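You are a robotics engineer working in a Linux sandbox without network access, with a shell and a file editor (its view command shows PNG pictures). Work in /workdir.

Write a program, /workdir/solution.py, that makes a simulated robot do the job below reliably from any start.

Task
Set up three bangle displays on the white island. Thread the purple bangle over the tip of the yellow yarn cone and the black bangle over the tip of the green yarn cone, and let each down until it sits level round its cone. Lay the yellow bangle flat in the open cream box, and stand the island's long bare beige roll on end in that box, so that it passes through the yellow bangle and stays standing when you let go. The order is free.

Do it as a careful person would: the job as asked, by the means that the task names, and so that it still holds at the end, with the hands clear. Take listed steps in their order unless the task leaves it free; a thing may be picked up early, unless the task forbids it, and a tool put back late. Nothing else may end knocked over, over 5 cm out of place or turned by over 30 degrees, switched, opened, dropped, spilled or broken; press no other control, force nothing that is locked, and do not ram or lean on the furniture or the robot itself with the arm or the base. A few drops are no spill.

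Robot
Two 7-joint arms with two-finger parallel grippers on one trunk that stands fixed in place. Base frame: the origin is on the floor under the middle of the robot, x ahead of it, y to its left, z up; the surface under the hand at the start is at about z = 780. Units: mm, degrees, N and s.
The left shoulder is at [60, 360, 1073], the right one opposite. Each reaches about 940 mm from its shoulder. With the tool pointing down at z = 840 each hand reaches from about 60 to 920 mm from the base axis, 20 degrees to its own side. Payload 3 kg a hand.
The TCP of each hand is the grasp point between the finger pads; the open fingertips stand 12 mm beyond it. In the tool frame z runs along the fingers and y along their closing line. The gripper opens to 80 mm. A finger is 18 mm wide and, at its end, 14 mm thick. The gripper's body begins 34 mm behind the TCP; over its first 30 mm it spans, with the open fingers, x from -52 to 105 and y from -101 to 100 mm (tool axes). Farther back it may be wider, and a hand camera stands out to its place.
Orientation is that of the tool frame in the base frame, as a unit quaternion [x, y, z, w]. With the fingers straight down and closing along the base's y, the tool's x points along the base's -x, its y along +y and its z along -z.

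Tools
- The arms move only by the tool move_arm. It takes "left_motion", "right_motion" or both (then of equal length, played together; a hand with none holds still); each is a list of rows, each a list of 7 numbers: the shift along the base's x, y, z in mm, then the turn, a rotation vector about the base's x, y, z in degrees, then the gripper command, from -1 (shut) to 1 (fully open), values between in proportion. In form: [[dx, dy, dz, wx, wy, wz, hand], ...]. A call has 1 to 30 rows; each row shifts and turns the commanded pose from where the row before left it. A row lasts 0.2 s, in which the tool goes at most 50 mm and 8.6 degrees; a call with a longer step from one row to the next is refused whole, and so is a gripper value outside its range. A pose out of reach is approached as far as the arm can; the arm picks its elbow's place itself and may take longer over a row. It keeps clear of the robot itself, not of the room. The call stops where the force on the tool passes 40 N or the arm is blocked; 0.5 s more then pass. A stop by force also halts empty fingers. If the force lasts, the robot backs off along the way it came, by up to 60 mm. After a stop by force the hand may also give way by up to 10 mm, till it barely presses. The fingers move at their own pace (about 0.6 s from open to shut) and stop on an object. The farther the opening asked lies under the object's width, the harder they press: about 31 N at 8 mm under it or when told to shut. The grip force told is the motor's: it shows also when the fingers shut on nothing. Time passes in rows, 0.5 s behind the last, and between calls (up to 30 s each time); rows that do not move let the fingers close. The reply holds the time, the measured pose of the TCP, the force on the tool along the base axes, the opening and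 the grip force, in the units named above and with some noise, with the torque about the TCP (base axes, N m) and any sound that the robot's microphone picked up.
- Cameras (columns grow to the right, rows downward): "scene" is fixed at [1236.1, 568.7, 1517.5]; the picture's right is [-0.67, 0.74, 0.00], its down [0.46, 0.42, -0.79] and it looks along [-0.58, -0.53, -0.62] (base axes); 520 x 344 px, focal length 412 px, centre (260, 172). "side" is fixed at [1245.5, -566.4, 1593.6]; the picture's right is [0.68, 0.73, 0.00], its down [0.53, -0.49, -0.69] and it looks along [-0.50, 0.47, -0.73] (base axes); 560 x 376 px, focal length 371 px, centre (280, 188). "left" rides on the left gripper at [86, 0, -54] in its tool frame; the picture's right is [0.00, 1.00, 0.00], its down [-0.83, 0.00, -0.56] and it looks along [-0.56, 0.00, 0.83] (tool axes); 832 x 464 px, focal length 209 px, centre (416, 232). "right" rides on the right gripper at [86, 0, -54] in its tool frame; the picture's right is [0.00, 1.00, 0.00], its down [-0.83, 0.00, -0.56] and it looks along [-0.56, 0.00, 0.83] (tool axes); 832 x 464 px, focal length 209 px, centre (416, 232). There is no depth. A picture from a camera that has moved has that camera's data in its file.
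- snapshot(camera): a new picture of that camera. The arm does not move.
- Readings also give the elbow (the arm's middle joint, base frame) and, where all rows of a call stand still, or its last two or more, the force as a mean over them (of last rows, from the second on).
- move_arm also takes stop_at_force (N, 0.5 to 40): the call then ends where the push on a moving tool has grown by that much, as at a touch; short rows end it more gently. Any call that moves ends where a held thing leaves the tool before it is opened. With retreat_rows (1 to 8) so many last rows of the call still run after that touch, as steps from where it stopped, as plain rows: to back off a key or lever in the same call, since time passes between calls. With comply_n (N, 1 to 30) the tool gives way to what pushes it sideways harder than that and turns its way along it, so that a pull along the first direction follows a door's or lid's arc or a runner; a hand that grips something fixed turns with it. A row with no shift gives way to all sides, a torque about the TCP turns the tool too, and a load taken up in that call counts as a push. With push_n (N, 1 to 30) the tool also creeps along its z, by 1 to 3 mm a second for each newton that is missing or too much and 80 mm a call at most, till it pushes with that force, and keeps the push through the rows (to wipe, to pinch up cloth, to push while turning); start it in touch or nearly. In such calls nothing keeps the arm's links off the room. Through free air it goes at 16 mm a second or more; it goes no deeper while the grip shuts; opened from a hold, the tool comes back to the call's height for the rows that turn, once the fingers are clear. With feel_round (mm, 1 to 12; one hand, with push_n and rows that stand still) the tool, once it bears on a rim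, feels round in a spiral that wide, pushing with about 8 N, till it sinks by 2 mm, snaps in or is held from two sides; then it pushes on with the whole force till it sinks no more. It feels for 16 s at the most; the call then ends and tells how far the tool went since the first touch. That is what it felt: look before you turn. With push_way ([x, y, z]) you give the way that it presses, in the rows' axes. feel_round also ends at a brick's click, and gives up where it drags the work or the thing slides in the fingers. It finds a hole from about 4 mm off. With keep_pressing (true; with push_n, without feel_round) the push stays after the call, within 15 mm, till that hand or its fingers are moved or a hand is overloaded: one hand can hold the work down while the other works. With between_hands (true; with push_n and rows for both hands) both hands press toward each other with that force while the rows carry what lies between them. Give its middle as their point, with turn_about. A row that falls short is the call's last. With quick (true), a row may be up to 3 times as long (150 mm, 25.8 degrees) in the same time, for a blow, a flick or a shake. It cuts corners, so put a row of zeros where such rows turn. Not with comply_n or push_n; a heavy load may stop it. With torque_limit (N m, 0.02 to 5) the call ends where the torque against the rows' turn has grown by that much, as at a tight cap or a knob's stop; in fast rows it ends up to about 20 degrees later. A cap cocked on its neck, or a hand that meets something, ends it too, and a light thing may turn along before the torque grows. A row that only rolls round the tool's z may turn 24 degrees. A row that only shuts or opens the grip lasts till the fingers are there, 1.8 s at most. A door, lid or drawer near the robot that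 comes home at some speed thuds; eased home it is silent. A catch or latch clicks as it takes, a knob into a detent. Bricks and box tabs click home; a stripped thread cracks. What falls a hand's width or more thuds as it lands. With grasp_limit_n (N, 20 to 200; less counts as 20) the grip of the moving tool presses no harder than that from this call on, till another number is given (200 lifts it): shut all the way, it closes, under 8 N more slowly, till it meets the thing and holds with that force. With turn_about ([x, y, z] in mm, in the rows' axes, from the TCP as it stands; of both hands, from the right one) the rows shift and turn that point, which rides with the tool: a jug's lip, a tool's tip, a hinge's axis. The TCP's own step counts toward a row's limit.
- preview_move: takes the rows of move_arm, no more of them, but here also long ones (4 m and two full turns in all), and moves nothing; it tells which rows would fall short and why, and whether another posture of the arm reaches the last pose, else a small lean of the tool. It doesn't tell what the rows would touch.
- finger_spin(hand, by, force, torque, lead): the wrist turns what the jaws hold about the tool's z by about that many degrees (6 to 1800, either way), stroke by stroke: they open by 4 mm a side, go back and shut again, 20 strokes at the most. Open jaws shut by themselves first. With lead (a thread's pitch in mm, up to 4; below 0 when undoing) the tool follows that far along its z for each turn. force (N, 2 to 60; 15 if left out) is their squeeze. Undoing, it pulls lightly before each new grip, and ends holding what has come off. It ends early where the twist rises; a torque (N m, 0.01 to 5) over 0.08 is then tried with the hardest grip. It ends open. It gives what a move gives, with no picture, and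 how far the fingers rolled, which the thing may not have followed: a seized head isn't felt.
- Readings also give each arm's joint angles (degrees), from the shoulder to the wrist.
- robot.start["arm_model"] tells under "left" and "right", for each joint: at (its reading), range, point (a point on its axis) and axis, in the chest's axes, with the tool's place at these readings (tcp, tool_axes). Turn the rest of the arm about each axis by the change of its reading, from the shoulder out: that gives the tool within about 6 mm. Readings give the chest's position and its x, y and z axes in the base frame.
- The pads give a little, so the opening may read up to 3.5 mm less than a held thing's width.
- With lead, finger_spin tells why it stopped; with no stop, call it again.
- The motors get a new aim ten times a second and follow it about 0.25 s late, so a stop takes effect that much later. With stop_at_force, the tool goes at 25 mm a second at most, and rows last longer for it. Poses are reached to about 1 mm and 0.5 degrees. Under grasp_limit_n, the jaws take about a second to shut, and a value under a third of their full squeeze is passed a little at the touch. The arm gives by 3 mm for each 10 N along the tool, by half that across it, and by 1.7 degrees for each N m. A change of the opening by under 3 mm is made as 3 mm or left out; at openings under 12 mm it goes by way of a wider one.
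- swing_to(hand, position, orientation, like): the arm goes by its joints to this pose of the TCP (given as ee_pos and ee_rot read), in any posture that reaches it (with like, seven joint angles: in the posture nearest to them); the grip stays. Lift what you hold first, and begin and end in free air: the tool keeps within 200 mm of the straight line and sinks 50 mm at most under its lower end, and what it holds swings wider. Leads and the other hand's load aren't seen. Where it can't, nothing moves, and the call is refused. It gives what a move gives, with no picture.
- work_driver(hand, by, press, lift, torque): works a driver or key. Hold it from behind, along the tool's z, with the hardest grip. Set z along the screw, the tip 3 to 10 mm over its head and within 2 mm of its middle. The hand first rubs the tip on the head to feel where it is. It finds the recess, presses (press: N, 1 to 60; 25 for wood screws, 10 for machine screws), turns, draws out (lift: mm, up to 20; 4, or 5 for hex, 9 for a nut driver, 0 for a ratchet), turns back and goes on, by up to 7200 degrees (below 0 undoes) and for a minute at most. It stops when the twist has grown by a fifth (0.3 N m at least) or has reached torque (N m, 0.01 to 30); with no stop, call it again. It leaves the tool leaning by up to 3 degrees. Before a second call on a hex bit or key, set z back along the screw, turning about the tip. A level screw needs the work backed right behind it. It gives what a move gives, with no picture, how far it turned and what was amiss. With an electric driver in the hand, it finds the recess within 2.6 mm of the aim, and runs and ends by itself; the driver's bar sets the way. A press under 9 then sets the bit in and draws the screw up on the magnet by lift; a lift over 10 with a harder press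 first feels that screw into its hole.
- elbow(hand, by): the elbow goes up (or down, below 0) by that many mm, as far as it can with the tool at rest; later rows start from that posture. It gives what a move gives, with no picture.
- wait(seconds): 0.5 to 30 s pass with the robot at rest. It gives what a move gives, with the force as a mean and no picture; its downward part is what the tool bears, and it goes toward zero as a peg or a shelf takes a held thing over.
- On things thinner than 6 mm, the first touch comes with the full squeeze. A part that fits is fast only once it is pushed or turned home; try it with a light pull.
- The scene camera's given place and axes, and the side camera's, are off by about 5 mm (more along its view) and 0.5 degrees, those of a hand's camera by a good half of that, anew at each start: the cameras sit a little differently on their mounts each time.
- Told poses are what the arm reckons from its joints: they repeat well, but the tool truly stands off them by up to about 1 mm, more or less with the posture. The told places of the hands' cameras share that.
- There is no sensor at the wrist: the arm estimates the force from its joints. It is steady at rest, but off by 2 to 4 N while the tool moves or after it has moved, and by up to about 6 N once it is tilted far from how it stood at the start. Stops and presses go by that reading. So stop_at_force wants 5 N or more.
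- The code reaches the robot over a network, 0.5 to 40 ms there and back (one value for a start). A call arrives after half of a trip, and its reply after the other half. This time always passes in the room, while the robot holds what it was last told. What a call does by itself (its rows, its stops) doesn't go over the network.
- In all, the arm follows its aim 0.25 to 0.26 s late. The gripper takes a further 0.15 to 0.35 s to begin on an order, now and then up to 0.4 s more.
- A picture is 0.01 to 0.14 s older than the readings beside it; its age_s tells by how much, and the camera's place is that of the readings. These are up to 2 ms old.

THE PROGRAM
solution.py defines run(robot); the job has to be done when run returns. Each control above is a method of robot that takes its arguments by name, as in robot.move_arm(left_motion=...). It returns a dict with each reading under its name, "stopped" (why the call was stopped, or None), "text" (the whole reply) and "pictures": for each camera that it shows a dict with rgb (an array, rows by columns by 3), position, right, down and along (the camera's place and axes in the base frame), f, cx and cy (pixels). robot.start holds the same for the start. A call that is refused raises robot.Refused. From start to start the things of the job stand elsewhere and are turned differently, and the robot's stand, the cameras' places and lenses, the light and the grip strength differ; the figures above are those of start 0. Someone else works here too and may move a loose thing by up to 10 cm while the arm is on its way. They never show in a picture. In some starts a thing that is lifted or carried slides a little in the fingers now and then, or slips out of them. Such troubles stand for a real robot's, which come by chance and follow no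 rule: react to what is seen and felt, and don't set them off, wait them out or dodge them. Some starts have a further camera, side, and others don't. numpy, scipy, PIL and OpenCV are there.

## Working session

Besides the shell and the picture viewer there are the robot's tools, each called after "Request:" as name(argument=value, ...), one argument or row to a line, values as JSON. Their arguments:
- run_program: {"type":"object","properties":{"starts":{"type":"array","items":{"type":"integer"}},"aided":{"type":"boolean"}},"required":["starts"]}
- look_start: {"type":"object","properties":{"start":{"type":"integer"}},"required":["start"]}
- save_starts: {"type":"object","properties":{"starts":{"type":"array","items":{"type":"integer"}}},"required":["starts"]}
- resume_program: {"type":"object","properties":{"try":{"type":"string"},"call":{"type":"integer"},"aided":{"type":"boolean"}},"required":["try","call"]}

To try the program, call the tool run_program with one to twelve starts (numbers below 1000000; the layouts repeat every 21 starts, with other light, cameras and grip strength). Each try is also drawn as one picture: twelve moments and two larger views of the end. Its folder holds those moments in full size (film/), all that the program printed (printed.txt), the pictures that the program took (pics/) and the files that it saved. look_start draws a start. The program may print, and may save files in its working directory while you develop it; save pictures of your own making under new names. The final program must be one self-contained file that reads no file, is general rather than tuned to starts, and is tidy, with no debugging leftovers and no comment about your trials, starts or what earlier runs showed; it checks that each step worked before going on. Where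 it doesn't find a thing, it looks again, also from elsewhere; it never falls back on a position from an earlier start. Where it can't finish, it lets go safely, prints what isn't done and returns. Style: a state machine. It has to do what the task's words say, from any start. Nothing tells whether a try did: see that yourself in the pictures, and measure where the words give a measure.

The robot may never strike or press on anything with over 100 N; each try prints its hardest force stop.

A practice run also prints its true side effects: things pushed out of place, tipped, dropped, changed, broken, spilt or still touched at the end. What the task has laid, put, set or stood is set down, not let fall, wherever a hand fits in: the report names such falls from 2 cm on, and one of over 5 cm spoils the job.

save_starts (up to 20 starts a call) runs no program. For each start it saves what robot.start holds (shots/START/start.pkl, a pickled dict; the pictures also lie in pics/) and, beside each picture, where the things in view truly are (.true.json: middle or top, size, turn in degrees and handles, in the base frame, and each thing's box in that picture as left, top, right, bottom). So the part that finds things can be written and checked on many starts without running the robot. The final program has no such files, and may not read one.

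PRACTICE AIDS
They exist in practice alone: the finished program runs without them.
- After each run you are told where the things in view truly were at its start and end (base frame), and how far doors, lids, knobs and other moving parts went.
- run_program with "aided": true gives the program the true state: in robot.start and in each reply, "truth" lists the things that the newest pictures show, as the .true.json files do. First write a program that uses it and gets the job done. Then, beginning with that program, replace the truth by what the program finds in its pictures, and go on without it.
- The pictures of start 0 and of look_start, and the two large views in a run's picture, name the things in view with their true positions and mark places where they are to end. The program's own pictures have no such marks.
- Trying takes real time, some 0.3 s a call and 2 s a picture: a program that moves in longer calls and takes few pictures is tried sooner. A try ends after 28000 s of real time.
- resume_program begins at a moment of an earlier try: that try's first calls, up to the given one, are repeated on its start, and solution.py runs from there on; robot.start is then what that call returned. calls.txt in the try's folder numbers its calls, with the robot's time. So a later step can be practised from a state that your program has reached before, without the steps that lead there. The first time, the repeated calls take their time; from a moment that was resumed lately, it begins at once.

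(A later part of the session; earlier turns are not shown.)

```bash
cd /workdir; ls; wc -l src/*; cat dev/build.sh; cat src/00_head.py src/10_things.py
```

```text
dev
pics
runs
shots
solution.py
src
start0
tools_truth.py
v
  107 src/00_head.py
  112 src/10_things.py
  404 src/20_vision.py
  236 src/30_arm.py
  177 src/40_plan.py
  451 src/50_job.py
 1487 total
#!/bin/bash
cd /workdir
python3 - "$1" <<'PY'
import sys
parts=[open(f'src/{n}.py').read().strip('\n') for n in ('00_head','10_things','20_vision','30_arm','40_plan','50_job')]
s='\n\n\n'.join(parts)+'\n'
open('dev/core.py','w').write(s)
if sys.argv[1]!='final': s+=open('dev/recorder.py').read()
open('solution.py','w').write(s)
PY
python3 -c "import solution"; rm -rf __pycache__
"""Sets up three bangle displays on the island.

The things are found with the two hand cameras, by fitting their outlines to
colour edges.  Grips and paths are chosen with a model of the arms, the things
and whatever else stands on the island.  A state machine (class Job) does the
steps, checks each one, and goes back to looking when a check fails.

Units are mm, N and degrees; a pose is a 4 x 4 matrix in the base frame.
"""
import itertools
from collections import Counter, namedtuple

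import cv2
import numpy as np
from scipy import ndimage, optimize
from scipy.spatial.transform import Rotation

TABLE = 780.0
UP = np.array([0.0, 0.0, 1.0])
OPEN = 80.0


# --------------------------------------------------------------------------
# Geometry
# --------------------------------------------------------------------------

def unit(v):
    v = np.asarray(v, float)
    return v / np.maximum(np.linalg.norm(v, axis=-1, keepdims=True), 1e-9)


def heading(yaw):
    return np.array([np.cos(np.radians(yaw)), np.sin(np.radians(yaw)), 0.0])


def turn(axis, degrees):
    return Rotation.from_rotvec(unit(axis) * degrees, degrees=True).as_matrix()


def bend(start, end):
    """The least rotation that takes one direction to another."""
    return turn(np.cross(start, end), np.degrees(np.arccos(np.clip(start @ end, -1, 1))))


def pose_of(position, rotation=None):
    pose = np.eye(4)
    pose[:3, 3] = position
    if rotation is not None:
        pose[:3, :3] = rotation
    return pose


def shifted(pose, shift):
    return pose_of(pose[:3, 3] + shift, pose[:3, :3])


def to_world(pose, points):
    return points @ pose[:3, :3].T + pose[:3, 3]


def to_local(pose, points):
    return (points - pose[:3, 3]) @ pose[:3, :3]


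def tool_rotation(yaw, tilt):
    """Fingers raised by tilt from straight down towards yaw, the camera ahead of them."""
    out = heading(yaw)
    sin, cos = np.sin(np.radians(tilt)), np.cos(np.radians(tilt))
    x, z = cos * out + sin * UP, sin * out - cos * UP
    return np.column_stack([x, np.cross(z, x), z])


def lean(pose):
    """Angle between a pose's z axis and the vertical line."""
    return np.degrees(np.arccos(min(1.0, abs(pose[2, 2]))))


def apart(a, b):
    """Distance of two poses, seen from above."""
    return np.linalg.norm(a[:2, 3] - b[:2, 3])


def differ(a, b, shift, angle):
    """Whether two poses differ by more than a shift, or their z axes by more than an angle."""
    return (np.linalg.norm(a[:3, 3] - b[:3, 3]) > shift
            or abs(a[:3, 2] @ b[:3, 2]) < np.cos(np.radians(angle)))


def ramp(x, zero, one):
    return np.clip((x - zero) / (one - zero), 0, 1)


def corners(xs, ys, zs):
    return np.array(list(itertools.product(xs, ys, zs)), float)


def circle(radius, z, count=36):
    angle = np.linspace(0, 2 * np.pi, count, endpoint=False)
    return np.column_stack([radius * np.cos(angle), radius * np.sin(angle), np.full(count, z)])


def outside_by(*excess):
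    """Signed distance to a solid, from how far a point exceeds each of its bounds."""
    return (np.sqrt(sum(np.maximum(e, 0) ** 2 for e in excess))
            + np.minimum(np.maximum.reduce(excess), 0))


# --------------------------------------------------------------------------
# The things
# --------------------------------------------------------------------------

class Shape:
    """A rigid shape in its own frame.

    points span its outline, holes are the rims of a bore, and veils are colours that may
    lie over it.  A portable shape has balls (x, y, z, radius) that fill it.  distance is
    signed; bulk is the same with hollows filled.  turns and sight_height tell in which
    yaws and at which height to search for it.
    """

    holes = veils = ()
    balls = np.zeros((0, 4))
    turns = (0,)

    @property
    def portable(self):
        return len(self.balls) > 0

    @property
    def size(self):
        return np.linalg.norm(self.points, axis=1).max() + 5

    def resting(self, x, y, yaw=0.0):
        return pose_of([x, y, TABLE], turn(UP, yaw))

    def bulk(self, points):
        return self.distance(points)


class Bangle(Shape):
    RADIUS, BORE, HALF = 38.0, 31.5, 8.0
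    points = np.vstack([circle(r, z) for r, z in ((36.8, -8), (37.8, -2), (37.8, 2), (36.8, 8))])
    holes = (circle(BORE, -7), circle(BORE, 7))
    balls = np.column_stack([circle(33, 0, 20), np.full(20, 9.0)])
    sight_height = HALF

    def resting(self, x, y, yaw=0.0):
        return pose_of([x, y, TABLE + self.HALF])

    def distance(self, p):
        rho = np.hypot(p[..., 0], p[..., 1])
        return outside_by(np.maximum(rho - self.RADIUS, self.BORE - rho),
                          np.abs(p[..., 2]) - self.HALF)


class Cone(Shape):
    FOOT, SHOULDER, YARN, TIP, HEIGHT = 39.5, 27.2, 114.0, 13.0, 135.0
    SEAT = 97.0                 # height of the middle of a bangle that sits on it
    points = np.vstack([circle(FOOT, 2), circle(SHOULDER, YARN)])
    size = HEIGHT
    veils = ("purple", "black")
    sight_height = 60.0

    def distance(self, p):
        rho, z = np.hypot(p[..., 0], p[..., 1]), p[..., 2]
        radius = np.interp(z, [0, self.YARN], [self.FOOT, self.SHOULDER])
        return np.minimum(outside_by(rho - radius, z - self.YARN),
                          outside_by(rho - self.TIP, z - self.HEIGHT))


class Box(Shape):
    HALF, HEIGHT, WALL = 55.0, 45.0, 4.0
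    points = corners((-HALF, HALF), (-HALF, HALF), (0, HEIGHT))
    turns = range(0, 90, 10)
    sight_height = 2.0

    def bulk(self, p):
        return outside_by(np.abs(p[..., 0]) - self.HALF, np.abs(p[..., 1]) - self.HALF,
                          p[..., 2] - self.HEIGHT)

    def distance(self, p):
        inner = self.HALF - self.WALL
        cavity = np.minimum(inner - np.abs(p[..., :2]).max(-1), p[..., 2] - self.WALL)
        return np.maximum(self.bulk(p), cavity)


class Roll(Shape):
    RADIUS, HALF = 21.0, 135.0
    points = np.vstack([circle(21.0, z) for z in np.linspace(-HALF, HALF, 10)])
    balls = np.array([[0, 0, z, 23] for z in np.linspace(-120, 120, 13)])
    turns = range(0, 180, 6)
    sight_height = RADIUS

    def resting(self, x, y, yaw=0.0):
        return pose_of([x, y, TABLE + self.RADIUS], turn(UP, yaw) @ turn([0, 1, 0], 90))

    def distance(self, p):
        return outside_by(np.hypot(p[..., 0], p[..., 1]) - self.RADIUS,
                          np.abs(p[..., 2]) - self.HALF)


class Thing:
    def __init__(self, name, colour, shape):
        self.name = name
        self.colour = colour
        self.shape = shape
        self.pose = None

    @property
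    def place(self):
        return self.pose[:3, 3]

    def distance(self, points):
        return self.shape.distance(to_local(self.pose, points))

    def bulk(self, points):
        return self.shape.bulk(to_local(self.pose, points))
```

```bash
cd /workdir; cat src/20_vision.py
```

```text
# --------------------------------------------------------------------------
# Seeing
# --------------------------------------------------------------------------

PAD_MIDDLES = np.array([[3.0, -43.95, 0.0], [3.0, 43.95, 0.0]])   # open pads, tool frame
FREE = np.eye(6)                        # freedoms of a fit: rows of (shift, turn)
SLIDE = FREE[[0, 1, 5]]


class Fit(namedtuple("Fit", "pose support seen")):
    """A fitted pose, the share of its outline points that lie on edges, and their number."""

    SURE, ENOUGH = 0.56, 24

    @property
    def sound(self):
        return self.support > self.SURE and self.seen >= self.ENOUGH


def colour_cast(pictures):
    """The tint of a camera, from the bright and unclipped parts of its pictures."""
    pixels = np.vstack([p["rgb"][::4, ::4].reshape(-1, 3) for p in pictures]).astype(float)
    pixels = pixels[pixels.max(1) < 250]
    pixels = pixels[pixels.mean(1) > np.median(pixels.mean(1))]
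    return np.median(pixels / pixels.mean(1, keepdims=True), 0)


def colour_maps(rgb, cast):
    """For each colour, how much of it (0 to 1) every pixel shows."""
    image = rgb / cast
    image = (image / np.percentile(image[::4, ::4].mean(2), 80)).astype(np.float32)
    hue, sat, val = cv2.split(cv2.cvtColor(cv2.GaussianBlur(image, (0, 0), 0.6), cv2.COLOR_RGB2HSV))

    def near(middle, full, none):
        return ramp(np.abs((hue - middle + 180) % 360 - 180), none, full)

    return {
        "yellow": near(48, 8, 16) * ramp(sat, 0.12, 0.65),
        "gold": near(48, 8, 16) * np.minimum(ramp(sat, 0.12, 0.65), ramp(sat * val, 0.11, 0.39)),
        "purple": near(267, 22, 40) * ramp(sat, 0.04, 0.42),
        "green": near(92, 22, 36) * ramp(sat, 0.08, 0.55),
        "brown": near(20, 10, 18) * ramp(sat, 0.05, 0.45),
        "black": ramp(val, 0.7, 0.25) * ramp(sat * val, 0.13, 0.07),
        "cream": near(42, 14, 26) * ramp(sat, 0.04, 0.2) * ramp(sat, 0.55, 0.36),
        "bare": ramp(sat, 0.13, 0.09) * ramp(val, 0.38, 0.46),
        "light": val,
    }


def gripper_parts(opening):
    """Convex pieces of the gripper that its own camera sees, as points in the tool frame."""
    parts = [corners((-21, 20), (-104, 104), (-36, -100))]
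    for side in (-1, 1):
        def block(half, near, far, z):
            return corners((-half, half), side * (opening / 2 + np.array([near, far])), (z,))
        parts += [np.vstack([block(9, 0, 15, 13), block(9.5, 0, 16, -5)]),
                  np.vstack([block(9.5, 8, 16, -5), block(11, 18, 28, -24)]),
                  np.vstack([block(11, 14, 28, -20), block(11, 10, 28, -42)])]
    return parts


def camera_pose(picture):
    return pose_of(picture["position"], np.column_stack([picture[k] for k in ("right", "down", "along")]))


class View:
    """A picture with its camera's pose.  Where it shows the robot, it is not clear."""

    def __init__(self, picture, cast, camera, balls, solids=()):
        self.camera = camera
        self.focal = picture["f"]
        self.middle = np.array([picture["cx"], picture["cy"]]) - 0.5
        self.maps = colour_maps(picture["rgb"], cast)
        cubes = [ball[:3] + 0.9 * ball[3] * corners(*[(-1, 1)] * 3) for ball in balls]
        self.clear = 1 - self.cover([*solids, *cubes], 2).astype(np.float32)
        self.clear[[0, 1, -2, -1]] = self.clear[:, [0, 1, -2, -1]] = 0

    def project(self, points):
        local = to_local(self.camera, points)
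        depth = np.maximum(local[..., 2], 1e-3)
        return self.middle + self.focal * local[..., :2] / depth[..., None], depth

    @staticmethod
    def sample(image, pixels):
        return ndimage.map_coordinates(image, [pixels[..., 1], pixels[..., 0]], order=1)

    def cover(self, solids, grow):
        """Mask of the convex solids, each given by its points."""
        mask = np.zeros(self.maps["light"].shape, np.uint8)
        for points in solids:
            pixels, depth = self.project(points)
            if (depth > 8).sum() > 2:
                cv2.fillConvexPoly(mask, cv2.convexHull(pixels[depth > 8].round().astype(np.int32)), 1)
        return cv2.dilate(mask, np.ones((2 * grow + 1, 2 * grow + 1), np.uint8))


def camera_mount(pictures, cast, told):
    """A hand camera's pose in the tool frame, from where the open pads lie in its pictures."""
    light = np.max([colour_maps(p["rgb"], cast)["light"] for p in pictures], 0)
    dark = cv2.morphologyEx((light < 0.45).astype(np.uint8), cv2.MORPH_OPEN, np.ones((5, 5), np.uint8))
    _, _, stats, middles = cv2.connectedComponentsWithStats(dark)
    middles = middles[1:][stats[1:, cv2.CC_STAT_AREA] > 600]
    focal, middle = pictures[0]["f"], np.array([pictures[0]["cx"], pictures[0]["cy"]]) - 0.5

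    def mount(x):
        return told @ pose_of(x[:3], Rotation.from_rotvec(x[3:], degrees=True).as_matrix())

    def pixels(x):
        pads = to_local(mount(x), PAD_MIDDLES)
        return middle + focal * pads[:, :2] / pads[:, 2:]

    gaps = np.linalg.norm(pixels(np.zeros(6))[:, None] - middles, axis=2)
    if not len(middles) or gaps.min(1).max() > 35:
        return told
    found, spread = middles[gaps.argmin(1)], np.array([2, 2, 4, 0.3, 0.3, 0.3])
    return mount(optimize.least_squares(
        lambda x: np.r_[(pixels(x) - found).ravel() / 0.4, x / spread], np.zeros(6)).x)


def hull_samples(view, points):
    """Points along the outline of a convex solid, and its outward normals in the picture."""
    pixels, depth = view.project(points)
    points, pixels = points[depth > 8], pixels[depth > 8]
    if len(points) < 3:
        return np.zeros((0, 3)), np.zeros((0, 2))
    start = cv2.convexHull(pixels.astype(np.float32), returnPoints=False)[:, 0]
    end = np.roll(start, -1)
    along = pixels[end] - pixels[start]
    run = np.r_[0, np.cumsum(np.minimum(np.linalg.norm(along, axis=1), 300))]
    marks = np.linspace(0, run[-1], int(np.clip(run[-1] / 3, 24, 160)), endpoint=False)
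    edge = np.searchsorted(run, marks, "right") - 1
    share = ((marks - run[edge]) / np.maximum(np.diff(run)[edge], 1e-6))[:, None]
    return (points[start][edge] * (1 - share) + points[end][edge] * share,
            unit(along[edge][:, ::-1] * [1, -1]))


def outline(view, thing, pose, others):
    """The part of a thing's outline that the view can show.

    That leaves out what is hidden, and what lies before something of the same colour.
    A bore counts only from afar: from near by, its glossy wall mirrors what lies behind it.
    """
    eye, shape = view.camera[:3, 3], thing.shape
    points, normals = hull_samples(view, to_world(pose, shape.points))
    for rim in shape.holes if np.linalg.norm(eye - pose[:3, 3]) > 220 else ():
        edge, inward = hull_samples(view, to_world(pose, rim))
        rays = edge[:, None] + unit(eye - edge)[:, None] * np.arange(-40, 41, 2)[:, None]
        through = shape.distance(to_local(pose, rays)).min(1, initial=0) > -1
        points, normals = np.vstack([points, edge[through]]), np.vstack([normals, -inward[through]])
    pixels = view.project(points)[0]
    keep = view.sample(view.clear, pixels) > 0.99
    for colour in shape.veils:
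        keep &= view.sample(view.maps[colour], pixels + normals) < 0.5
    length = np.linalg.norm(eye - points, axis=1, keepdims=True)
    way = (eye - points) / length
    for other in others:
        size = other.shape.size
        nearest = np.sum((other.place - points) * way, 1, keepdims=True)
        if np.linalg.norm(points + nearest * way - other.place, axis=1).min(initial=size) < size:
            start = -np.inf if other.colour == thing.colour else 3
            steps = np.clip(nearest + np.linspace(-size, size, 48), start, length)
            keep &= other.distance(points[:, None] + way[:, None] * steps[..., None]).min(1) > 0.7
    return points[keep], normals[keep]


def find_edges(view, colour, pixels, normals, reach):
    """Offset along each normal of the place where the colour ends, and that edge's strength."""
    steps = np.arange(-np.ceil(reach) - 2, np.ceil(reach) + 2.1, 0.5)
    lines = pixels[:, None] + steps[:, None] * normals[:, None]
    profile = view.sample(view.maps[colour], lines)
    fall = ndimage.correlate1d(profile, np.array([1, 2, 2, 1, 0, -1, -2, -2, -1]) / 6, axis=1)
    fall *= ndimage.minimum_filter1d(view.sample(view.clear, lines), 5, axis=1) > 0.99
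    best = (fall * np.exp(-0.5 * (steps / reach) ** 2))[:, 4:-4].argmax(1) + 4
    before, peak, after = (fall[np.arange(len(best)), best + k] for k in (-1, 0, 1))
    fine = np.clip(0.5 * (after - before) / np.maximum(2 * peak - before - after, 1e-6), -1, 1)
    return steps[best] + 0.5 * fine, peak


def fit(thing, pose, freedom, views, others, reach=10.0):
    """Moves a pose within its freedom till the thing's outline lies on its colour's edges."""
    scale = np.array([1, 1, 1, 0.02, 0.02, 0.02])
    freedom = freedom * scale
    for span in np.r_[reach, np.geomspace(reach, 1.5, 6), 0]:
        rows, misses, weights, hits = [], [], [], []
        for view in views:
            points, normals = outline(view, thing, pose, others)
            if len(points) < 6:
                continue
            pixels, depth = view.project(points)
            per_mm = view.focal / np.median(depth)
            width = 1.5 + max(span, 1.5) * per_mm
            miss, strength = find_edges(view, thing.colour, pixels, normals, width)
            slope = np.column_stack([view.focal * normals,
                                     -np.sum(normals * (pixels - view.middle), 1)])
            slope = slope / depth[:, None] @ view.camera[:3, :3].T
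            rows.append(np.hstack([slope, np.cross(points - pose[:3, 3], slope)]) @ freedom.T)
            misses.append(miss)
            stretch = 1 + np.sum((pixels - view.middle) ** 2, 1) / view.focal ** 2
            weights.append(ramp(strength, 0.1, 0.3) / (stretch + (miss / (0.4 * width)) ** 2) ** 2)
            hits.append((strength > 0.16) & (np.abs(miss) < stretch + 1.2 * per_mm))
        if not rows:
            return Fit(pose, 0.0, 0)
        if span:
            rows, weights = np.vstack(rows), np.concatenate(weights)
            step = np.linalg.solve(rows.T * weights @ rows + 0.3 * np.eye(len(freedom)),
                                   rows.T * weights @ np.concatenate(misses)) @ freedom
            pose = pose_of(pose[:3, 3] + step[:3],
                           Rotation.from_rotvec(step[3:]).as_matrix() @ pose[:3, :3])
    hits = np.concatenate(hits)
    return Fit(pose, hits.mean(), len(hits))


def held_fit(thing, pose, tool, views, others, deadband):
    """Fits a thing that is held.

    The roll's sides show how it has slid out of the fingers or turned about their line.
    A bangle is free in all ways, but a tilt is believed only beyond the deadband.
    """
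    slides = np.hstack([tool[:3, :3].T, np.zeros((3, 3))])
    if isinstance(thing.shape, Roll):
        return fit(thing, pose, np.vstack([slides[2], np.r_[0, 0, 0, tool[:3, 1]]]), views, others, 18)
    free = fit(thing, pose, FREE, views, others, 10)
    if differ(free.pose, pose, np.inf, deadband):
        return free
    return fit(thing, pose_of(free.pose[:3, 3], pose[:3, :3]), slides, views, others, 3)


def proposals(thing, views, count, raised=0.0):
    """The most likely resting poses of a thing, from a top view of its colour."""
    cell, shape = 4.0, thing.shape
    grid = np.stack(np.meshgrid(np.arange(330, 1120, cell), np.arange(-780, 720, cell),
                                TABLE + shape.sight_height + raised, indexing="ij"), -1)[:, :, 0]
    total, weight = 0, 1e-3
    for view in views:
        pixels, depth = view.project(grid)
        shown = view.sample(view.clear, pixels) / np.maximum(depth / 300, 0.5)
        for colour in shape.veils:
            shown *= 1 - view.sample(view.maps[colour], pixels)
        total, weight = total + shown * view.sample(view.maps[thing.colour], pixels), weight + shown
    top = (total / weight).astype(np.float32)
    span = np.arange(-160, 161, cell)
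    patch = np.stack(np.meshgrid(span, span, TABLE + shape.sight_height, indexing="ij"), -1)[:, :, 0]
    scores = []
    for yaw in shape.turns:
        gap = shape.distance(to_local(shape.resting(0, 0, yaw), patch))
        inside, around = gap < 0, (gap > 8) & (gap < 22)
        scores.append(cv2.filter2D(top, -1, inside / inside.sum() - around / around.sum()))
    score, turns = np.max(scores, 0), np.argmax(scores, 0)
    peaks = np.argwhere((score == ndimage.maximum_filter(score, 13)) & (score > 0.1))
    peaks = sorted(map(tuple, peaks), key=lambda peak: -score[peak])[:count]
    return [shifted(shape.resting(*grid[peak][:2], shape.turns[turns[peak]]), raised * UP)
            for peak in peaks]


class Clutter:
    """The space that other things may fill: what no view shows to be empty."""

    CELL, TALL = 10.0, 170.0
    LOW = np.array([480.0, -850.0, TABLE + 8])
    SIZE = (72, 160, 45)

    def __init__(self, views, far_views, things):
        cells = self.LOW + self.CELL * np.moveaxis(np.indices(self.SIZE), 0, -1)
        empty, filled = np.zeros(self.SIZE, bool), np.zeros(self.SIZE, int)
        for view in views + far_views:
            known = view.cover([to_world(t.pose, t.shape.points * 1.08) for t in things], 3)
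            doubt = np.ones((7, 7) if view in far_views else (3, 3), np.uint8)
            bare = cv2.erode((view.maps["bare"] > 0.5).astype(np.uint8), doubt)
            verdict = (view.clear * np.where(bare, 1, 2 - 2 * known)).astype(np.uint8)
            column, row = np.moveaxis(view.project(cells)[0].round().clip(0, 9999).astype(int), -1, 0)
            seen = verdict[row.clip(0, len(verdict) - 1), column.clip(0, verdict.shape[1] - 1)]
            empty |= seen == 1
            filled += seen == 2
        solid = (filled >= 2) & ~empty
        for thing in things:
            solid[solid] = thing.bulk(cells[solid]) > 12
        self.solid = self.supported(solid)
        self.field = self.CELL * (ndimage.distance_transform_edt(~self.solid) - 0.5
                                  - ndimage.distance_transform_edt(self.solid))

    def supported(self, solid):
        """Keeps what stands on the island.

        Bright metal passes for empty, so tall things are taken to go on upwards, and
        loose parts above them count too.
        """
        labels, _ = ndimage.label(solid, np.ones((3, 3, 3)))
        standing = solid & np.isin(labels, labels[3:, :, 0])
        high = standing & (np.arange(self.SIZE[2]) * self.CELL > self.TALL)
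        footprint = (standing & np.isin(labels, labels[high])).any(2)
        above = ndimage.binary_dilation(footprint, iterations=2)[..., None]
        return standing | (solid & above) | np.logical_or.accumulate(high, axis=2)

    def bulk(self, points):
        index = (points - self.LOW) / self.CELL
        inside = np.clip(index, 0, np.array(self.SIZE) - 1)
        gap = ndimage.map_coordinates(self.field, np.moveaxis(inside, -1, 0), order=1)
        beyond = self.CELL * np.linalg.norm(index - inside, axis=-1)
        return np.where(beyond > 0, np.hypot(np.maximum(gap, 0), beyond), gap)


class Scene:
    """Where the things are, as far as the pictures have shown."""

    PLAIN = 0.78                # support at which a fit leaves no doubt

    def __init__(self):
        self.cones = [Thing(f"{colour} cone", colour, Cone()) for colour in ("yellow", "green")]
        self.box = Thing("box", "cream", Box())
        self.roll = Thing("roll", "cream", Roll())
        self.bangles = [Thing(f"{name} bangle", colour, Bangle()) for name, colour in (
            ("purple", "purple"), ("black", "black"), ("yellow", "gold"), ("brown", "brown"))]
        self.things = [*self.cones, self.box, self.roll, *self.bangles]
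        self.clutter = None
        self.leeway = 4.0       # by how much the clutter is taken to be smaller than it looks

    def known(self, but=None):
        return [thing for thing in self.things if thing.pose is not None and thing is not but]

    def seats(self, thing):
        """The poses in which a thing may rest in the box or on a cone."""
        if not thing.shape.portable:
            return []
        heights = {self.box: Box.WALL + thing.shape.HALF}
        if thing in self.bangles:
            heights.update(dict.fromkeys(self.cones, Cone.SEAT))
        return [pose_of(base.place + heights[base] * UP) for base in self.known() if base in heights]

    def settled(self, thing):
        """The resting pose that is nearest to a thing's last pose."""
        x, y, _ = thing.place
        if not thing.shape.portable:
            return thing.pose
        if thing is self.roll and lean(thing.pose) > 45:
            return thing.shape.resting(x, y, np.degrees(np.arctan2(thing.pose[1, 2], thing.pose[0, 2])))
        heights = [seat[2, 3] for seat in self.seats(thing) if apart(seat, thing.pose) < 45]
        return pose_of([x, y, max(heights, default=TABLE + thing.shape.HALF)])

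    def odd_poses(self, thing, views):
        """Poses from which to look for a bangle or the roll that leans on something."""
        if thing is self.roll:
            return [pose @ pose_of(0, turn([0, 1, 0], slope))
                    for pose in proposals(thing, views, 2, 25) for slope in (-14, 0, 14)]
        seeds = [(pose[:3, 3], slope) for raised, slope in ((16, 25), (28, 50), (31, 90))
                 for pose in proposals(thing, views, 2, raised)]
        seeds += [(seat[:3, 3] + 18 * UP, 30) for seat in self.seats(thing)]
        return [pose_of(place, turn(heading(yaw), slope))
                for place, slope in seeds for yaw in range(0, 360, 60)]

    def best_fit(self, thing, poses, freedom, views, around, within):
        """The best sound fit from those of the poses that lie within a distance of another, or None."""
        others = self.known(but=thing)

        def possible(pose):
            middles = to_world(pose, thing.shape.balls[:, :3])
            return (to_world(pose, thing.shape.points)[:, 2].min() > TABLE - 8
                    and all(other.distance(middles).min(initial=0) > -4 for other in others))

        finds = [fit(thing, pose, freedom, views, others, 14) for pose in poses
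                 if around is None or apart(pose, around) < within]
        finds = [found if found.sound or found.support < 0.3
                 else fit(thing, found.pose, freedom, views, others, 8) for found in finds]
        return max((found for found in finds if found.sound and possible(found.pose)),
                   key=lambda found: found.support * found.seen ** 0.2, default=None)

    def search(self, thing, views, within):
        """The best fit of a thing at rest, no farther than within from where it was, or None."""
        poses = proposals(thing, views, 4) + self.seats(thing)
        return self.best_fit(thing, poses, SLIDE, views, thing.pose, within)

    def track(self, thing, views, within=170):
        """Looks for a thing where it was, then around there, then in odd poses.

        Returns its pose, or None.
        """
        found = thing.pose is not None and self.best_fit(thing, [self.settled(thing)], SLIDE, views, None, 0)
        found = found or self.search(thing, views, within)
        if thing.shape.portable and not (found and found.support > self.PLAIN):
            around, within = (found.pose, 50) if found else (thing.pose, within)
            poses = self.odd_poses(thing, views) + [pose for pose in (around, thing.pose) if pose is not None]
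            odd = self.best_fit(thing, poses, FREE, views, around, within)
            if not found or odd and odd.support > found.support + 0.12 and differ(odd.pose, found.pose, 6, 5):
                found = odd
        return found and found.pose

    def survey(self, views, far_views):
        """Finds everything.  What is missed gets a second look, once the rest is known."""
        for thing in self.things:
            thing.pose = self.track(thing, views, np.inf)
        for thing in self.things:
            if thing.pose is None:
                thing.pose = self.track(thing, views)
        self.clutter = Clutter(views, far_views, self.known())

    def notice_moves(self, views, but):
        """Follows things that have plainly moved, and tells whether there were any."""
        moved = False
        for thing in [thing for thing in self.known() if thing not in but]:
            still = fit(thing, thing.pose, SLIDE, views, self.known(but=thing))
            gone = still.seen >= 2 * Fit.ENOUGH and still.support < 0.4
            found = gone and self.search(thing, views, 170)
            if found and found.support > self.PLAIN and apart(found.pose, thing.pose) > 15:
                thing.pose, moved = found.pose, True
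        return moved
```

```bash
cd /workdir; cat src/30_arm.py src/40_plan.py
```

```text
# --------------------------------------------------------------------------
# The arms
# --------------------------------------------------------------------------

class Setback(Exception):
    """A step did not go as planned."""


def balls_at(xs, ys, zs, radius):
    middles = corners(xs, ys, zs)
    return np.column_stack([middles, np.full(len(middles), radius)])


def hand_balls(opening):
    """Balls (x, y, z, radius) in the tool frame that fill the fingers, the hand and its camera."""
    fingers = [balls_at((-3.5, 3.5), (-opening / 2 - out, opening / 2 + out), (z,), 7.5)
               for out, z in ((7, 5.5), (7, -2), (13, -11), (19, -20), (19, -29))]
    return np.vstack(fingers + [
        balls_at((-11, 11), np.linspace(-95, 95, 20), (-43,), 9),
        balls_at((0,), np.linspace(-82, 82, 9), (-58, -84), 23),
        balls_at((-42,), (-7, 7), (-55, -70), 12),
        balls_at((95,), (0,), (-65,), 23),
        balls_at((45, 65), (0,), (-83,), 12),
        balls_at((0,), (-62, 62), (-130,), 34),
        balls_at((0,), (0,), (-125, -165, -205, -225), 52)])


def placed(poses, balls):
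    """The balls as they stand for each of the poses."""
    middles = balls[:, :3] @ np.swapaxes(poses[..., :3, :3], -1, -2) + poses[..., None, :3, 3]
    return np.concatenate([middles, np.broadcast_to(balls[:, 3:], middles[..., :1].shape)], -1)


class Chain:
    """Kinematics of one arm, for many postures (rows of joint angles) at once."""

    STRAIGHT_ELBOW = 30.0
    # Balls of the wrist and forearm: along the sixth axis, towards the elbow, radius.
    FOREARM = np.array([[0, 0, 66], [72, 0, 64], [75, 60, 58], [55, 130, 58],
                        [20, 200, 66], [0, 280, 70], [0, 380, 90]], float)

    def __init__(self, model, chest):
        self.rest = np.array(model["at"])
        self.low, self.high = np.array(model["range"], float).T
        self.low[3] = max(self.low[3], self.STRAIGHT_ELBOW)
        self.points = to_world(chest, np.array(model["point"]))
        self.axes = unit(model["axis"]) @ chest[:3, :3].T
        tool = Rotation.from_matrix(np.transpose(model["tool_axes"])).as_matrix()
        self.tool = chest @ pose_of(model["tcp"], tool)

    def forward(self, joints):
        """Tool poses, and a point on each joint's axis with that axis."""
        angles = np.radians(joints - self.rest)[:, :, None, None]
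        rotation, shift = np.tile(np.eye(3), (len(joints), 1, 1)), 0
        points, axes = [], []
        for j, (point, axis) in enumerate(zip(self.points, self.axes)):
            points.append(rotation @ point + shift)
            axes.append(rotation @ axis)
            cross = np.cross(np.eye(3), axis)
            rotation = rotation @ (np.eye(3) + np.sin(angles[:, j]) * cross
                                   + (1 - np.cos(angles[:, j])) * (cross @ cross))
            shift = points[-1] - rotation @ point
        poses = np.tile(np.eye(4), (len(joints), 1, 1))
        poses[:, :3, :3], poses[:, :3, 3] = rotation, shift
        return poses @ self.tool, np.stack(points, 1), np.stack(axes, 1)

    def solve(self, targets, joints, rounds, settle=0):
        """Postures near the given ones that reach the targets, and whether they do.

        In the first settle rounds the joints also move away from their limits.
        """
        middle, half = (self.low + self.high) / 2, (self.high - self.low) / 2
        for count in range(rounds):
            poses, points, axes = self.forward(joints)
            twist = Rotation.from_matrix(targets[..., :3, :3] @ np.swapaxes(poses[:, :3, :3], 1, 2))
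            error = np.hstack([targets[..., :3, 3] - poses[:, :3, 3], 200 * twist.as_rotvec()])
            across = np.concatenate([np.cross(axes, poses[:, None, :3, 3] - points), 200 * axes], 2)
            jacobian = np.swapaxes(across, 1, 2)
            wish = -0.3 * ((joints - middle) / half) ** 5
            wish[:, 2] -= 0.15 * np.radians(joints[:, 2])
            wish = wish[..., None] * (count < settle)
            step = wish + across @ np.linalg.solve(jacobian @ across + 100 * np.eye(6),
                                                   error[..., None] - jacobian @ wish)
            step = np.degrees(step[..., 0])
            step *= 25 / np.maximum(25, np.abs(step).max(1, keepdims=True))
            joints = np.clip(joints + step, self.low + 3, self.high - 3)
        return joints, np.linalg.norm(error, axis=1) < 1.0

    def margin(self, joints):
        return np.minimum(joints - self.low, self.high - joints).min(-1)

    def balls(self, joints, carried):
        """Balls that fill the arm in each posture, after those that its tool carries."""
        poses, points, axes = self.forward(joints)
        wrist, back = points[:, 5, None], unit(points[:, 3] - points[:, 5])[:, None]
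        middles = wrist + self.FOREARM[:, :1] * axes[:, 5, None] + self.FOREARM[:, 1:2] * back
        radii = np.broadcast_to(self.FOREARM[:, 2:], middles[..., :1].shape)
        return np.concatenate([placed(poses, carried), np.concatenate([middles, radii], 2)], 1)


class Arm:
    """One arm's moves.  Both arms share the dictionary of the newest readings."""

    def __init__(self, robot, side, readings):
        self.robot, self.side, self.readings = robot, side, readings
        self.sign = 1 if side == "left" else -1
        chest = pose_of(readings["chest position"], np.transpose(readings["chest axes"]))
        self.chain = Chain(readings["arm_model"][side], chest)
        self.asked = OPEN
        self.load = self.grip = self.in_hand = None
        self.cast = self.mount = None

    @property
    def pose(self):
        return pose_of(self.readings[self.side + "_ee_pos"],
                       Rotation.from_quat(self.readings[self.side + "_ee_rot"]).as_matrix())

    @property
    def joints(self):
        return np.array(self.readings[self.side + "_joint angles"])

    @property
    def opening(self):
        return self.readings[self.side + "_gripper_width"]

    def carried(self):
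        """Balls of the hand and of what it holds, in the tool frame."""
        balls = hand_balls(self.opening)
        if self.load:
            balls = np.vstack([placed(self.in_hand, self.load.shape.balls), balls])
        return balls

    def balls(self):
        return self.chain.balls(self.joints[None], hand_balls(self.opening))[0]

    def call(self, control, **arguments):
        """Runs a control and tells whether it ran to its end."""
        try:
            reply = getattr(self.robot, control)(**arguments)
        except self.robot.Refused as refusal:
            raise Setback(f"the {self.side} arm refused a move: {refusal}") from None
        self.readings.update(reply)
        return not reply["stopped"]

    def rows(self, step, count, **options):
        row = [*map(float, step), self.asked / (OPEN / 2) - 1]
        return self.call("move_arm", **{self.side + "_motion": [row] * count}, **options)

    def rest(self):
        self.call("wait", seconds=0.5)

    def shoot(self):
        """A picture of the hand's camera, with the tool's pose and the opening."""
        self.rest()
        return self.robot.snapshot(camera=self.side)["pictures"][self.side], self.pose, self.opening

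    def calibrate(self, shots):
        """Finds the camera's tint and mounting from shots with open fingers."""
        pictures = [picture for picture, _, _ in shots]
        self.cast = colour_cast(pictures)
        told = np.linalg.inv(shots[-1][1]) @ camera_pose(pictures[-1])
        self.mount = camera_mount(pictures, self.cast, told)

    def view(self, shot, other_balls):
        picture, tool, opening = shot
        parts = [to_world(tool, part) for part in gripper_parts(opening)]
        return View(picture, self.cast, tool @ self.mount, other_balls, parts)

    def reaches(self, pose):
        return self.chain.solve(pose[None], self.joints[None], 12)[1][0]

    def set_opening(self, opening):
        if opening != self.asked or abs(opening - self.opening) > 4:
            self.asked = opening
            self.rows(np.zeros(6), 3)

    def check_hold(self):
        if self.load and not self.grip.holds(self.opening):
            raise Setback(f"the {self.load.name} is not in the {self.side} hand")

    def recheck_load(self):
        """Gives the fingers time to settle, and forgets a load that is gone."""
        self.rest()
        if self.load and not self.grip.holds(self.opening):
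            self.load.pose = self.load = None

    def slide(self, target, pace=20.0, force=None):
        """Straight move, of pace mm a row at the most; tells whether nothing stopped it."""
        shift = target[:3, 3] - self.pose[:3, 3]
        twist = Rotation.from_matrix(target[:3, :3] @ self.pose[:3, :3].T).as_rotvec(degrees=True)
        count = int(np.clip(max(np.linalg.norm(shift) / pace, np.linalg.norm(twist) / 3) + 1, 1, 30))
        options = {"stop_at_force": force} if force else {}
        free = self.rows(np.r_[shift, twist] / count, count, **options)
        self.check_hold()
        return free

    def move(self, target, pace=20.0, force=None):
        """Straight move that has to arrive.  A first light stop may be noise, so it goes on once."""
        if not self.slide(target, pace, force) and force:
            self.slide(target, pace, force + 3)
        if np.linalg.norm(target[:3, 3] - self.pose[:3, 3]) > 4:
            raise Setback(f"the {self.side} hand stopped short of its aim")

    def press_down(self, target):
        """Goes down towards a pose till a light push takes the hand no farther."""
        for _ in range(4):
            height = self.pose[2, 3]
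            self.slide(target, 2, 5)
            if self.pose[2, 3] > height - 2.5:
                return

    def let_go(self):
        """Lowers the load where it is till it touches, and opens."""
        self.load.pose = self.load = None
        self.press_down(shifted(self.pose, (TABLE + 14 - self.pose[2, 3]) * UP))
        self.set_opening(self.grip.after)

    def draw_up(self):
        if self.pose[2, 3] < TABLE + 260:
            self.slide(shifted(self.pose, 110 * UP), force=10)

    def swing(self, path, target):
        """Follows the postures of a path in short legs, and ends at the target pose."""
        stops = [q for a, b in zip(path, path[1:])
                 for q in np.linspace(a, b, int(np.abs(b - a).max() / 60) + 2)[1:]]
        poses = self.chain.forward(np.array(stops))[0]
        poses[-1] = target
        for joints, pose in zip(stops, poses):
            free = self.call("swing_to", hand=self.side, position=pose[:3, 3].tolist(),
                             orientation=Rotation.from_matrix(pose[:3, :3]).as_quat().tolist(),
                             like=joints.tolist())
            self.check_hold()
            if not free:
                raise Setback(f"the {self.side} arm was stopped on its way")


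# --------------------------------------------------------------------------
# Planning
# --------------------------------------------------------------------------

class Grip(namedtuple("Grip", "in_hand before hold after widths come go deadband cost")):
    """A way to hold a thing.

    in_hand: the thing's pose in the tool frame; before, hold, after: the openings asked
    in turn; widths: what the opening reads while the thing is held; come, go: where
    (tool frame) the fingers come down beside the thing, and where they leave it to;
    deadband: a tilt in the fingers that is too small to measure.
    """

    def holds(self, opening):
        return self.widths[0] < opening < self.widths[1]


def outside_grip(tilt):
    """Across a bangle, which leaves its bore free.  The fingers slide in from the side."""
    tool = pose_of([-4, 0, 8.8], tool_rotation(0, tilt))
    back = -tool[0, :3]
    return Grip(np.linalg.inv(tool), OPEN, 0.0, OPEN, (55, 79), 26 * back, 36 * back, 4, abs(tilt - 38) / 40)


def inside_grip(tilt):
    """Fingers spread in a bangle's bore, which lets it down between close walls."""
    tool = pose_of([-tilt / 10, 0, 8.5 + tilt / 12], tool_rotation(0, tilt))
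    return Grip(np.linalg.inv(tool), 14.0, 48.0, 14.0, (22, 42), 0 * UP, 0 * UP, 10, tilt / 40)


def roll_grip(above_middle, camera_up, opening):
    """Across the roll, between its middle and the end that will be on top."""
    tool = pose_of([-1, 0, above_middle], tool_rotation(0, 90) @ turn(UP, 0 if camera_up else 180))
    cost = abs(above_middle - 30) / 100 + 0.2 * (opening < 70) + 0.3 * (not camera_up)
    return Grip(np.linalg.inv(tool), opening, 0.0, OPEN, (32, 50), 0 * UP, -80 * UP, 0, cost)


OUTSIDE_GRIPS = [outside_grip(tilt) for tilt in (24, 36, 46)]
INSIDE_GRIPS = [inside_grip(tilt) for tilt in (0, 12, 22, 32, 42)]
ROLL_GRIPS = [roll_grip(*choice) for choice in itertools.product((5, 30, 60), (True, False), (74, 56))]

# A route is a row of tool poses, which the arm enters at the first and then follows in
# straight moves.  An option adds the postures along it and its cost.
Option = namedtuple("Option", "cost route joints")
WORK = 4                        # index of the pose at which the fingers close or open


def pick_route(tool, grip):
    beside = shifted(tool, tool[:3, :3] @ grip.come)
    return ([shifted(beside, height * UP) for height in (120, 80, 40, 0)]
            + [shifted(tool, height * UP) for height in (0, 55, 110)])


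def place_route(tool, grip, hover):
    beside = shifted(tool, tool[:3, :3] @ grip.go)
    return ([shifted(tool, height * UP) for height in np.linspace(hover, 0, WORK + 1)]
            + [shifted(beside, height * UP) for height in (0, 50, 100)])


def spun(pose, step):
    """A round thing's pose, turned about its own axis in steps."""
    return [pose @ pose_of(0, turn(UP, angle)) for angle in range(0, 360, step)]


def flipped(pose):
    return pose @ pose_of(0, turn([1, 0, 0], 180))


def follow(before, now):
    """The least motion that takes a round thing from one pose to another."""
    axis = now[:3, 2] * np.sign(now[:3, 2] @ before[:3, 2])
    rotation = bend(before[:3, 2], axis)
    return pose_of(now[:3, 3] - rotation @ before[:3, 3], rotation)


class Planner:
    """Finds postures and paths of one arm that keep clear of everything else."""

    TRUNK, TRUNK_TOP = 190.0, 1150.0        # the robot's stand reaches to this x and z
    ROOMY = 30.0

    def __init__(self, arm, scene, but, other_balls, random):
        self.arm, self.chain, self.random = arm, arm.chain, random
        self.things, self.clutter, self.leeway = scene.known(but), scene.clutter, scene.leeway
        self.other_balls = other_balls[other_balls[:, 3] > 20] + [0, 0, 0, 12]

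    def gaps(self, balls, entered=None):
        """For each obstacle, its gap to the nearest of the balls; entered counts as hollow."""
        middles, radii = balls[..., :3], balls[..., 3]
        fields = [t.distance(middles) if t is entered else t.bulk(middles) for t in self.things]
        if self.clutter:
            fields.append(self.clutter.bulk(middles) + self.leeway)
        gaps = [(field - radii).min(-1) for field in fields]
        gaps.append((middles[..., 2] - TABLE - radii).min(-1) * 3 + 6)
        gaps.append(outside_by(middles[..., 0] - radii - self.TRUNK,
                               middles[..., 2] - radii - self.TRUNK_TOP).min(-1))
        near = balls[..., radii.reshape(-1, radii.shape[-1])[0] > 20, :]
        between = np.linalg.norm(near[..., None, :3] - self.other_balls[:, :3], axis=-1)
        gaps.append((between - near[..., 3:] - self.other_balls[:, 3]).min((-1, -2)) / 2)
        return np.stack(gaps, -1)

    def crowding(self, gaps):
        """Cost of the gaps along each route; infinite where something is touched."""
        gaps = gaps.min(1)
        return np.where(gaps.min(1) > 0.5, 3 * (ramp(gaps, self.ROOMY, 0) ** 2).sum(1), np.inf)

    def options(self, routes, opening, entered=None, extra=0.0):
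        """The ways to follow the routes, the cheapest first."""
        if not routes:
            return []
        routes, hand = np.array(routes), hand_balls(opening)
        extra = extra + np.zeros(len(routes))
        able = np.isfinite(self.crowding(self.gaps(placed(routes, hand), entered)) + extra)
        able &= np.linalg.norm(routes[..., :3, 3] - self.chain.points[0], axis=2).max(1) < 1050
        which = np.repeat(np.flatnonzero(able), 12)
        if not len(which):
            return []
        joints = np.tile([0.0, 35.0, 0.0, 95.0, 0.0, 0.0, 0.0], (len(which), 1))
        joints[:, 2] = self.random.uniform(-25, 25, len(which))
        joints[:, 4:] = self.random.uniform(self.chain.low[4:], self.chain.high[4:], (len(which), 3))
        lowest = routes[0, :, 2, 3].argmin()
        joints, reached = self.chain.solve(routes[which, lowest], joints, 40, settle=30)
        which, postures = which[reached], {lowest: joints[reached]}
        if not len(which):
            return []
        reached = True
        for k in [*range(lowest - 1, -1, -1), *range(lowest + 1, routes.shape[1])]:
            postures[k], there = self.chain.solve(routes[which, k], postures[k + np.sign(lowest - k)], 8)
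            reached = reached & there
        joints = np.stack([postures[k] for k in sorted(postures)], 1)
        balls = self.chain.balls(joints.reshape(-1, 7), hand).reshape(*joints.shape[:2], -1, 4)
        margin = self.chain.margin(joints).min(1)
        cost = (extra[which] + self.crowding(self.gaps(balls, entered))
                + 3 * ramp(margin, 24, 4) ** 2
                + np.abs(joints[:, :, 2]).max(1) / 90
                + np.ptp(joints, axis=1).max(1) / 90
                + np.abs(joints[:, 0] - self.arm.joints).sum(1) / 900)
        good = reached & (margin > 5) & np.isfinite(cost)
        distinct = {}
        for i in np.argsort(cost):
            if good[i]:
                distinct.setdefault((which[i], *np.round(joints[i, 0, 4:] / 60)),
                                    Option(cost[i], routes[which[i]], joints[i]))
        return list(distinct.values())

    def path(self, goal):
        """Postures from the present one to the goal, with clear joint moves between them, or None."""
        start, carried = self.arm.joints, self.arm.carried()

        def slack(path):
            joints = np.vstack([np.linspace(a, b, int(np.abs(b - a).max() / 3) + 2)
                                for a, b in zip(path, path[1:])])
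            gaps = self.gaps(self.chain.balls(joints, carried)).min(1)
            wanted = np.minimum(gaps[0] + 0.5 * np.abs(joints - start).max(1),
                                gaps[-1] + 0.5 * np.abs(joints - goal).max(1))
            return (gaps - np.minimum(wanted, self.ROOMY)).min(), gaps.min() - min(gaps[0], gaps[-1], 8)

        lift = np.array([0, -1, 0, 0.4, 0, 0, 0])
        rises = [[]] + [[amount * lift] for amount in (7, 15, 26)]
        paths = [[start, *(start + up for up in first), *(goal + up for up in last), goal]
                 for first, last in itertools.product(rises, repeat=2)]
        for _ in range(60):
            aside = self.random.normal(8 * lift, [12, 8, 12, 12, 25, 20, 25], (2, 7))
            paths.append([start, start + 0.2 * (goal - start) + aside[0],
                          goal + 0.2 * (start - goal) + aside[1], goal])
        paths = [path for path in paths if all(self.chain.margin(q) > 5 for q in path[1:-1])]
        paths.sort(key=lambda p: (np.abs(np.diff(p, axis=0)) @ [3, 3, 2, 2, 1, 1, 0.5]).sum())
        tight = []
        for path in paths:
            roomy, safe = slack(path)
            if roomy > -3:
                return path
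            if safe > -2:
                tight.append((roomy, path))
        return max(tight, key=lambda found: found[0])[1] if tight else None
```

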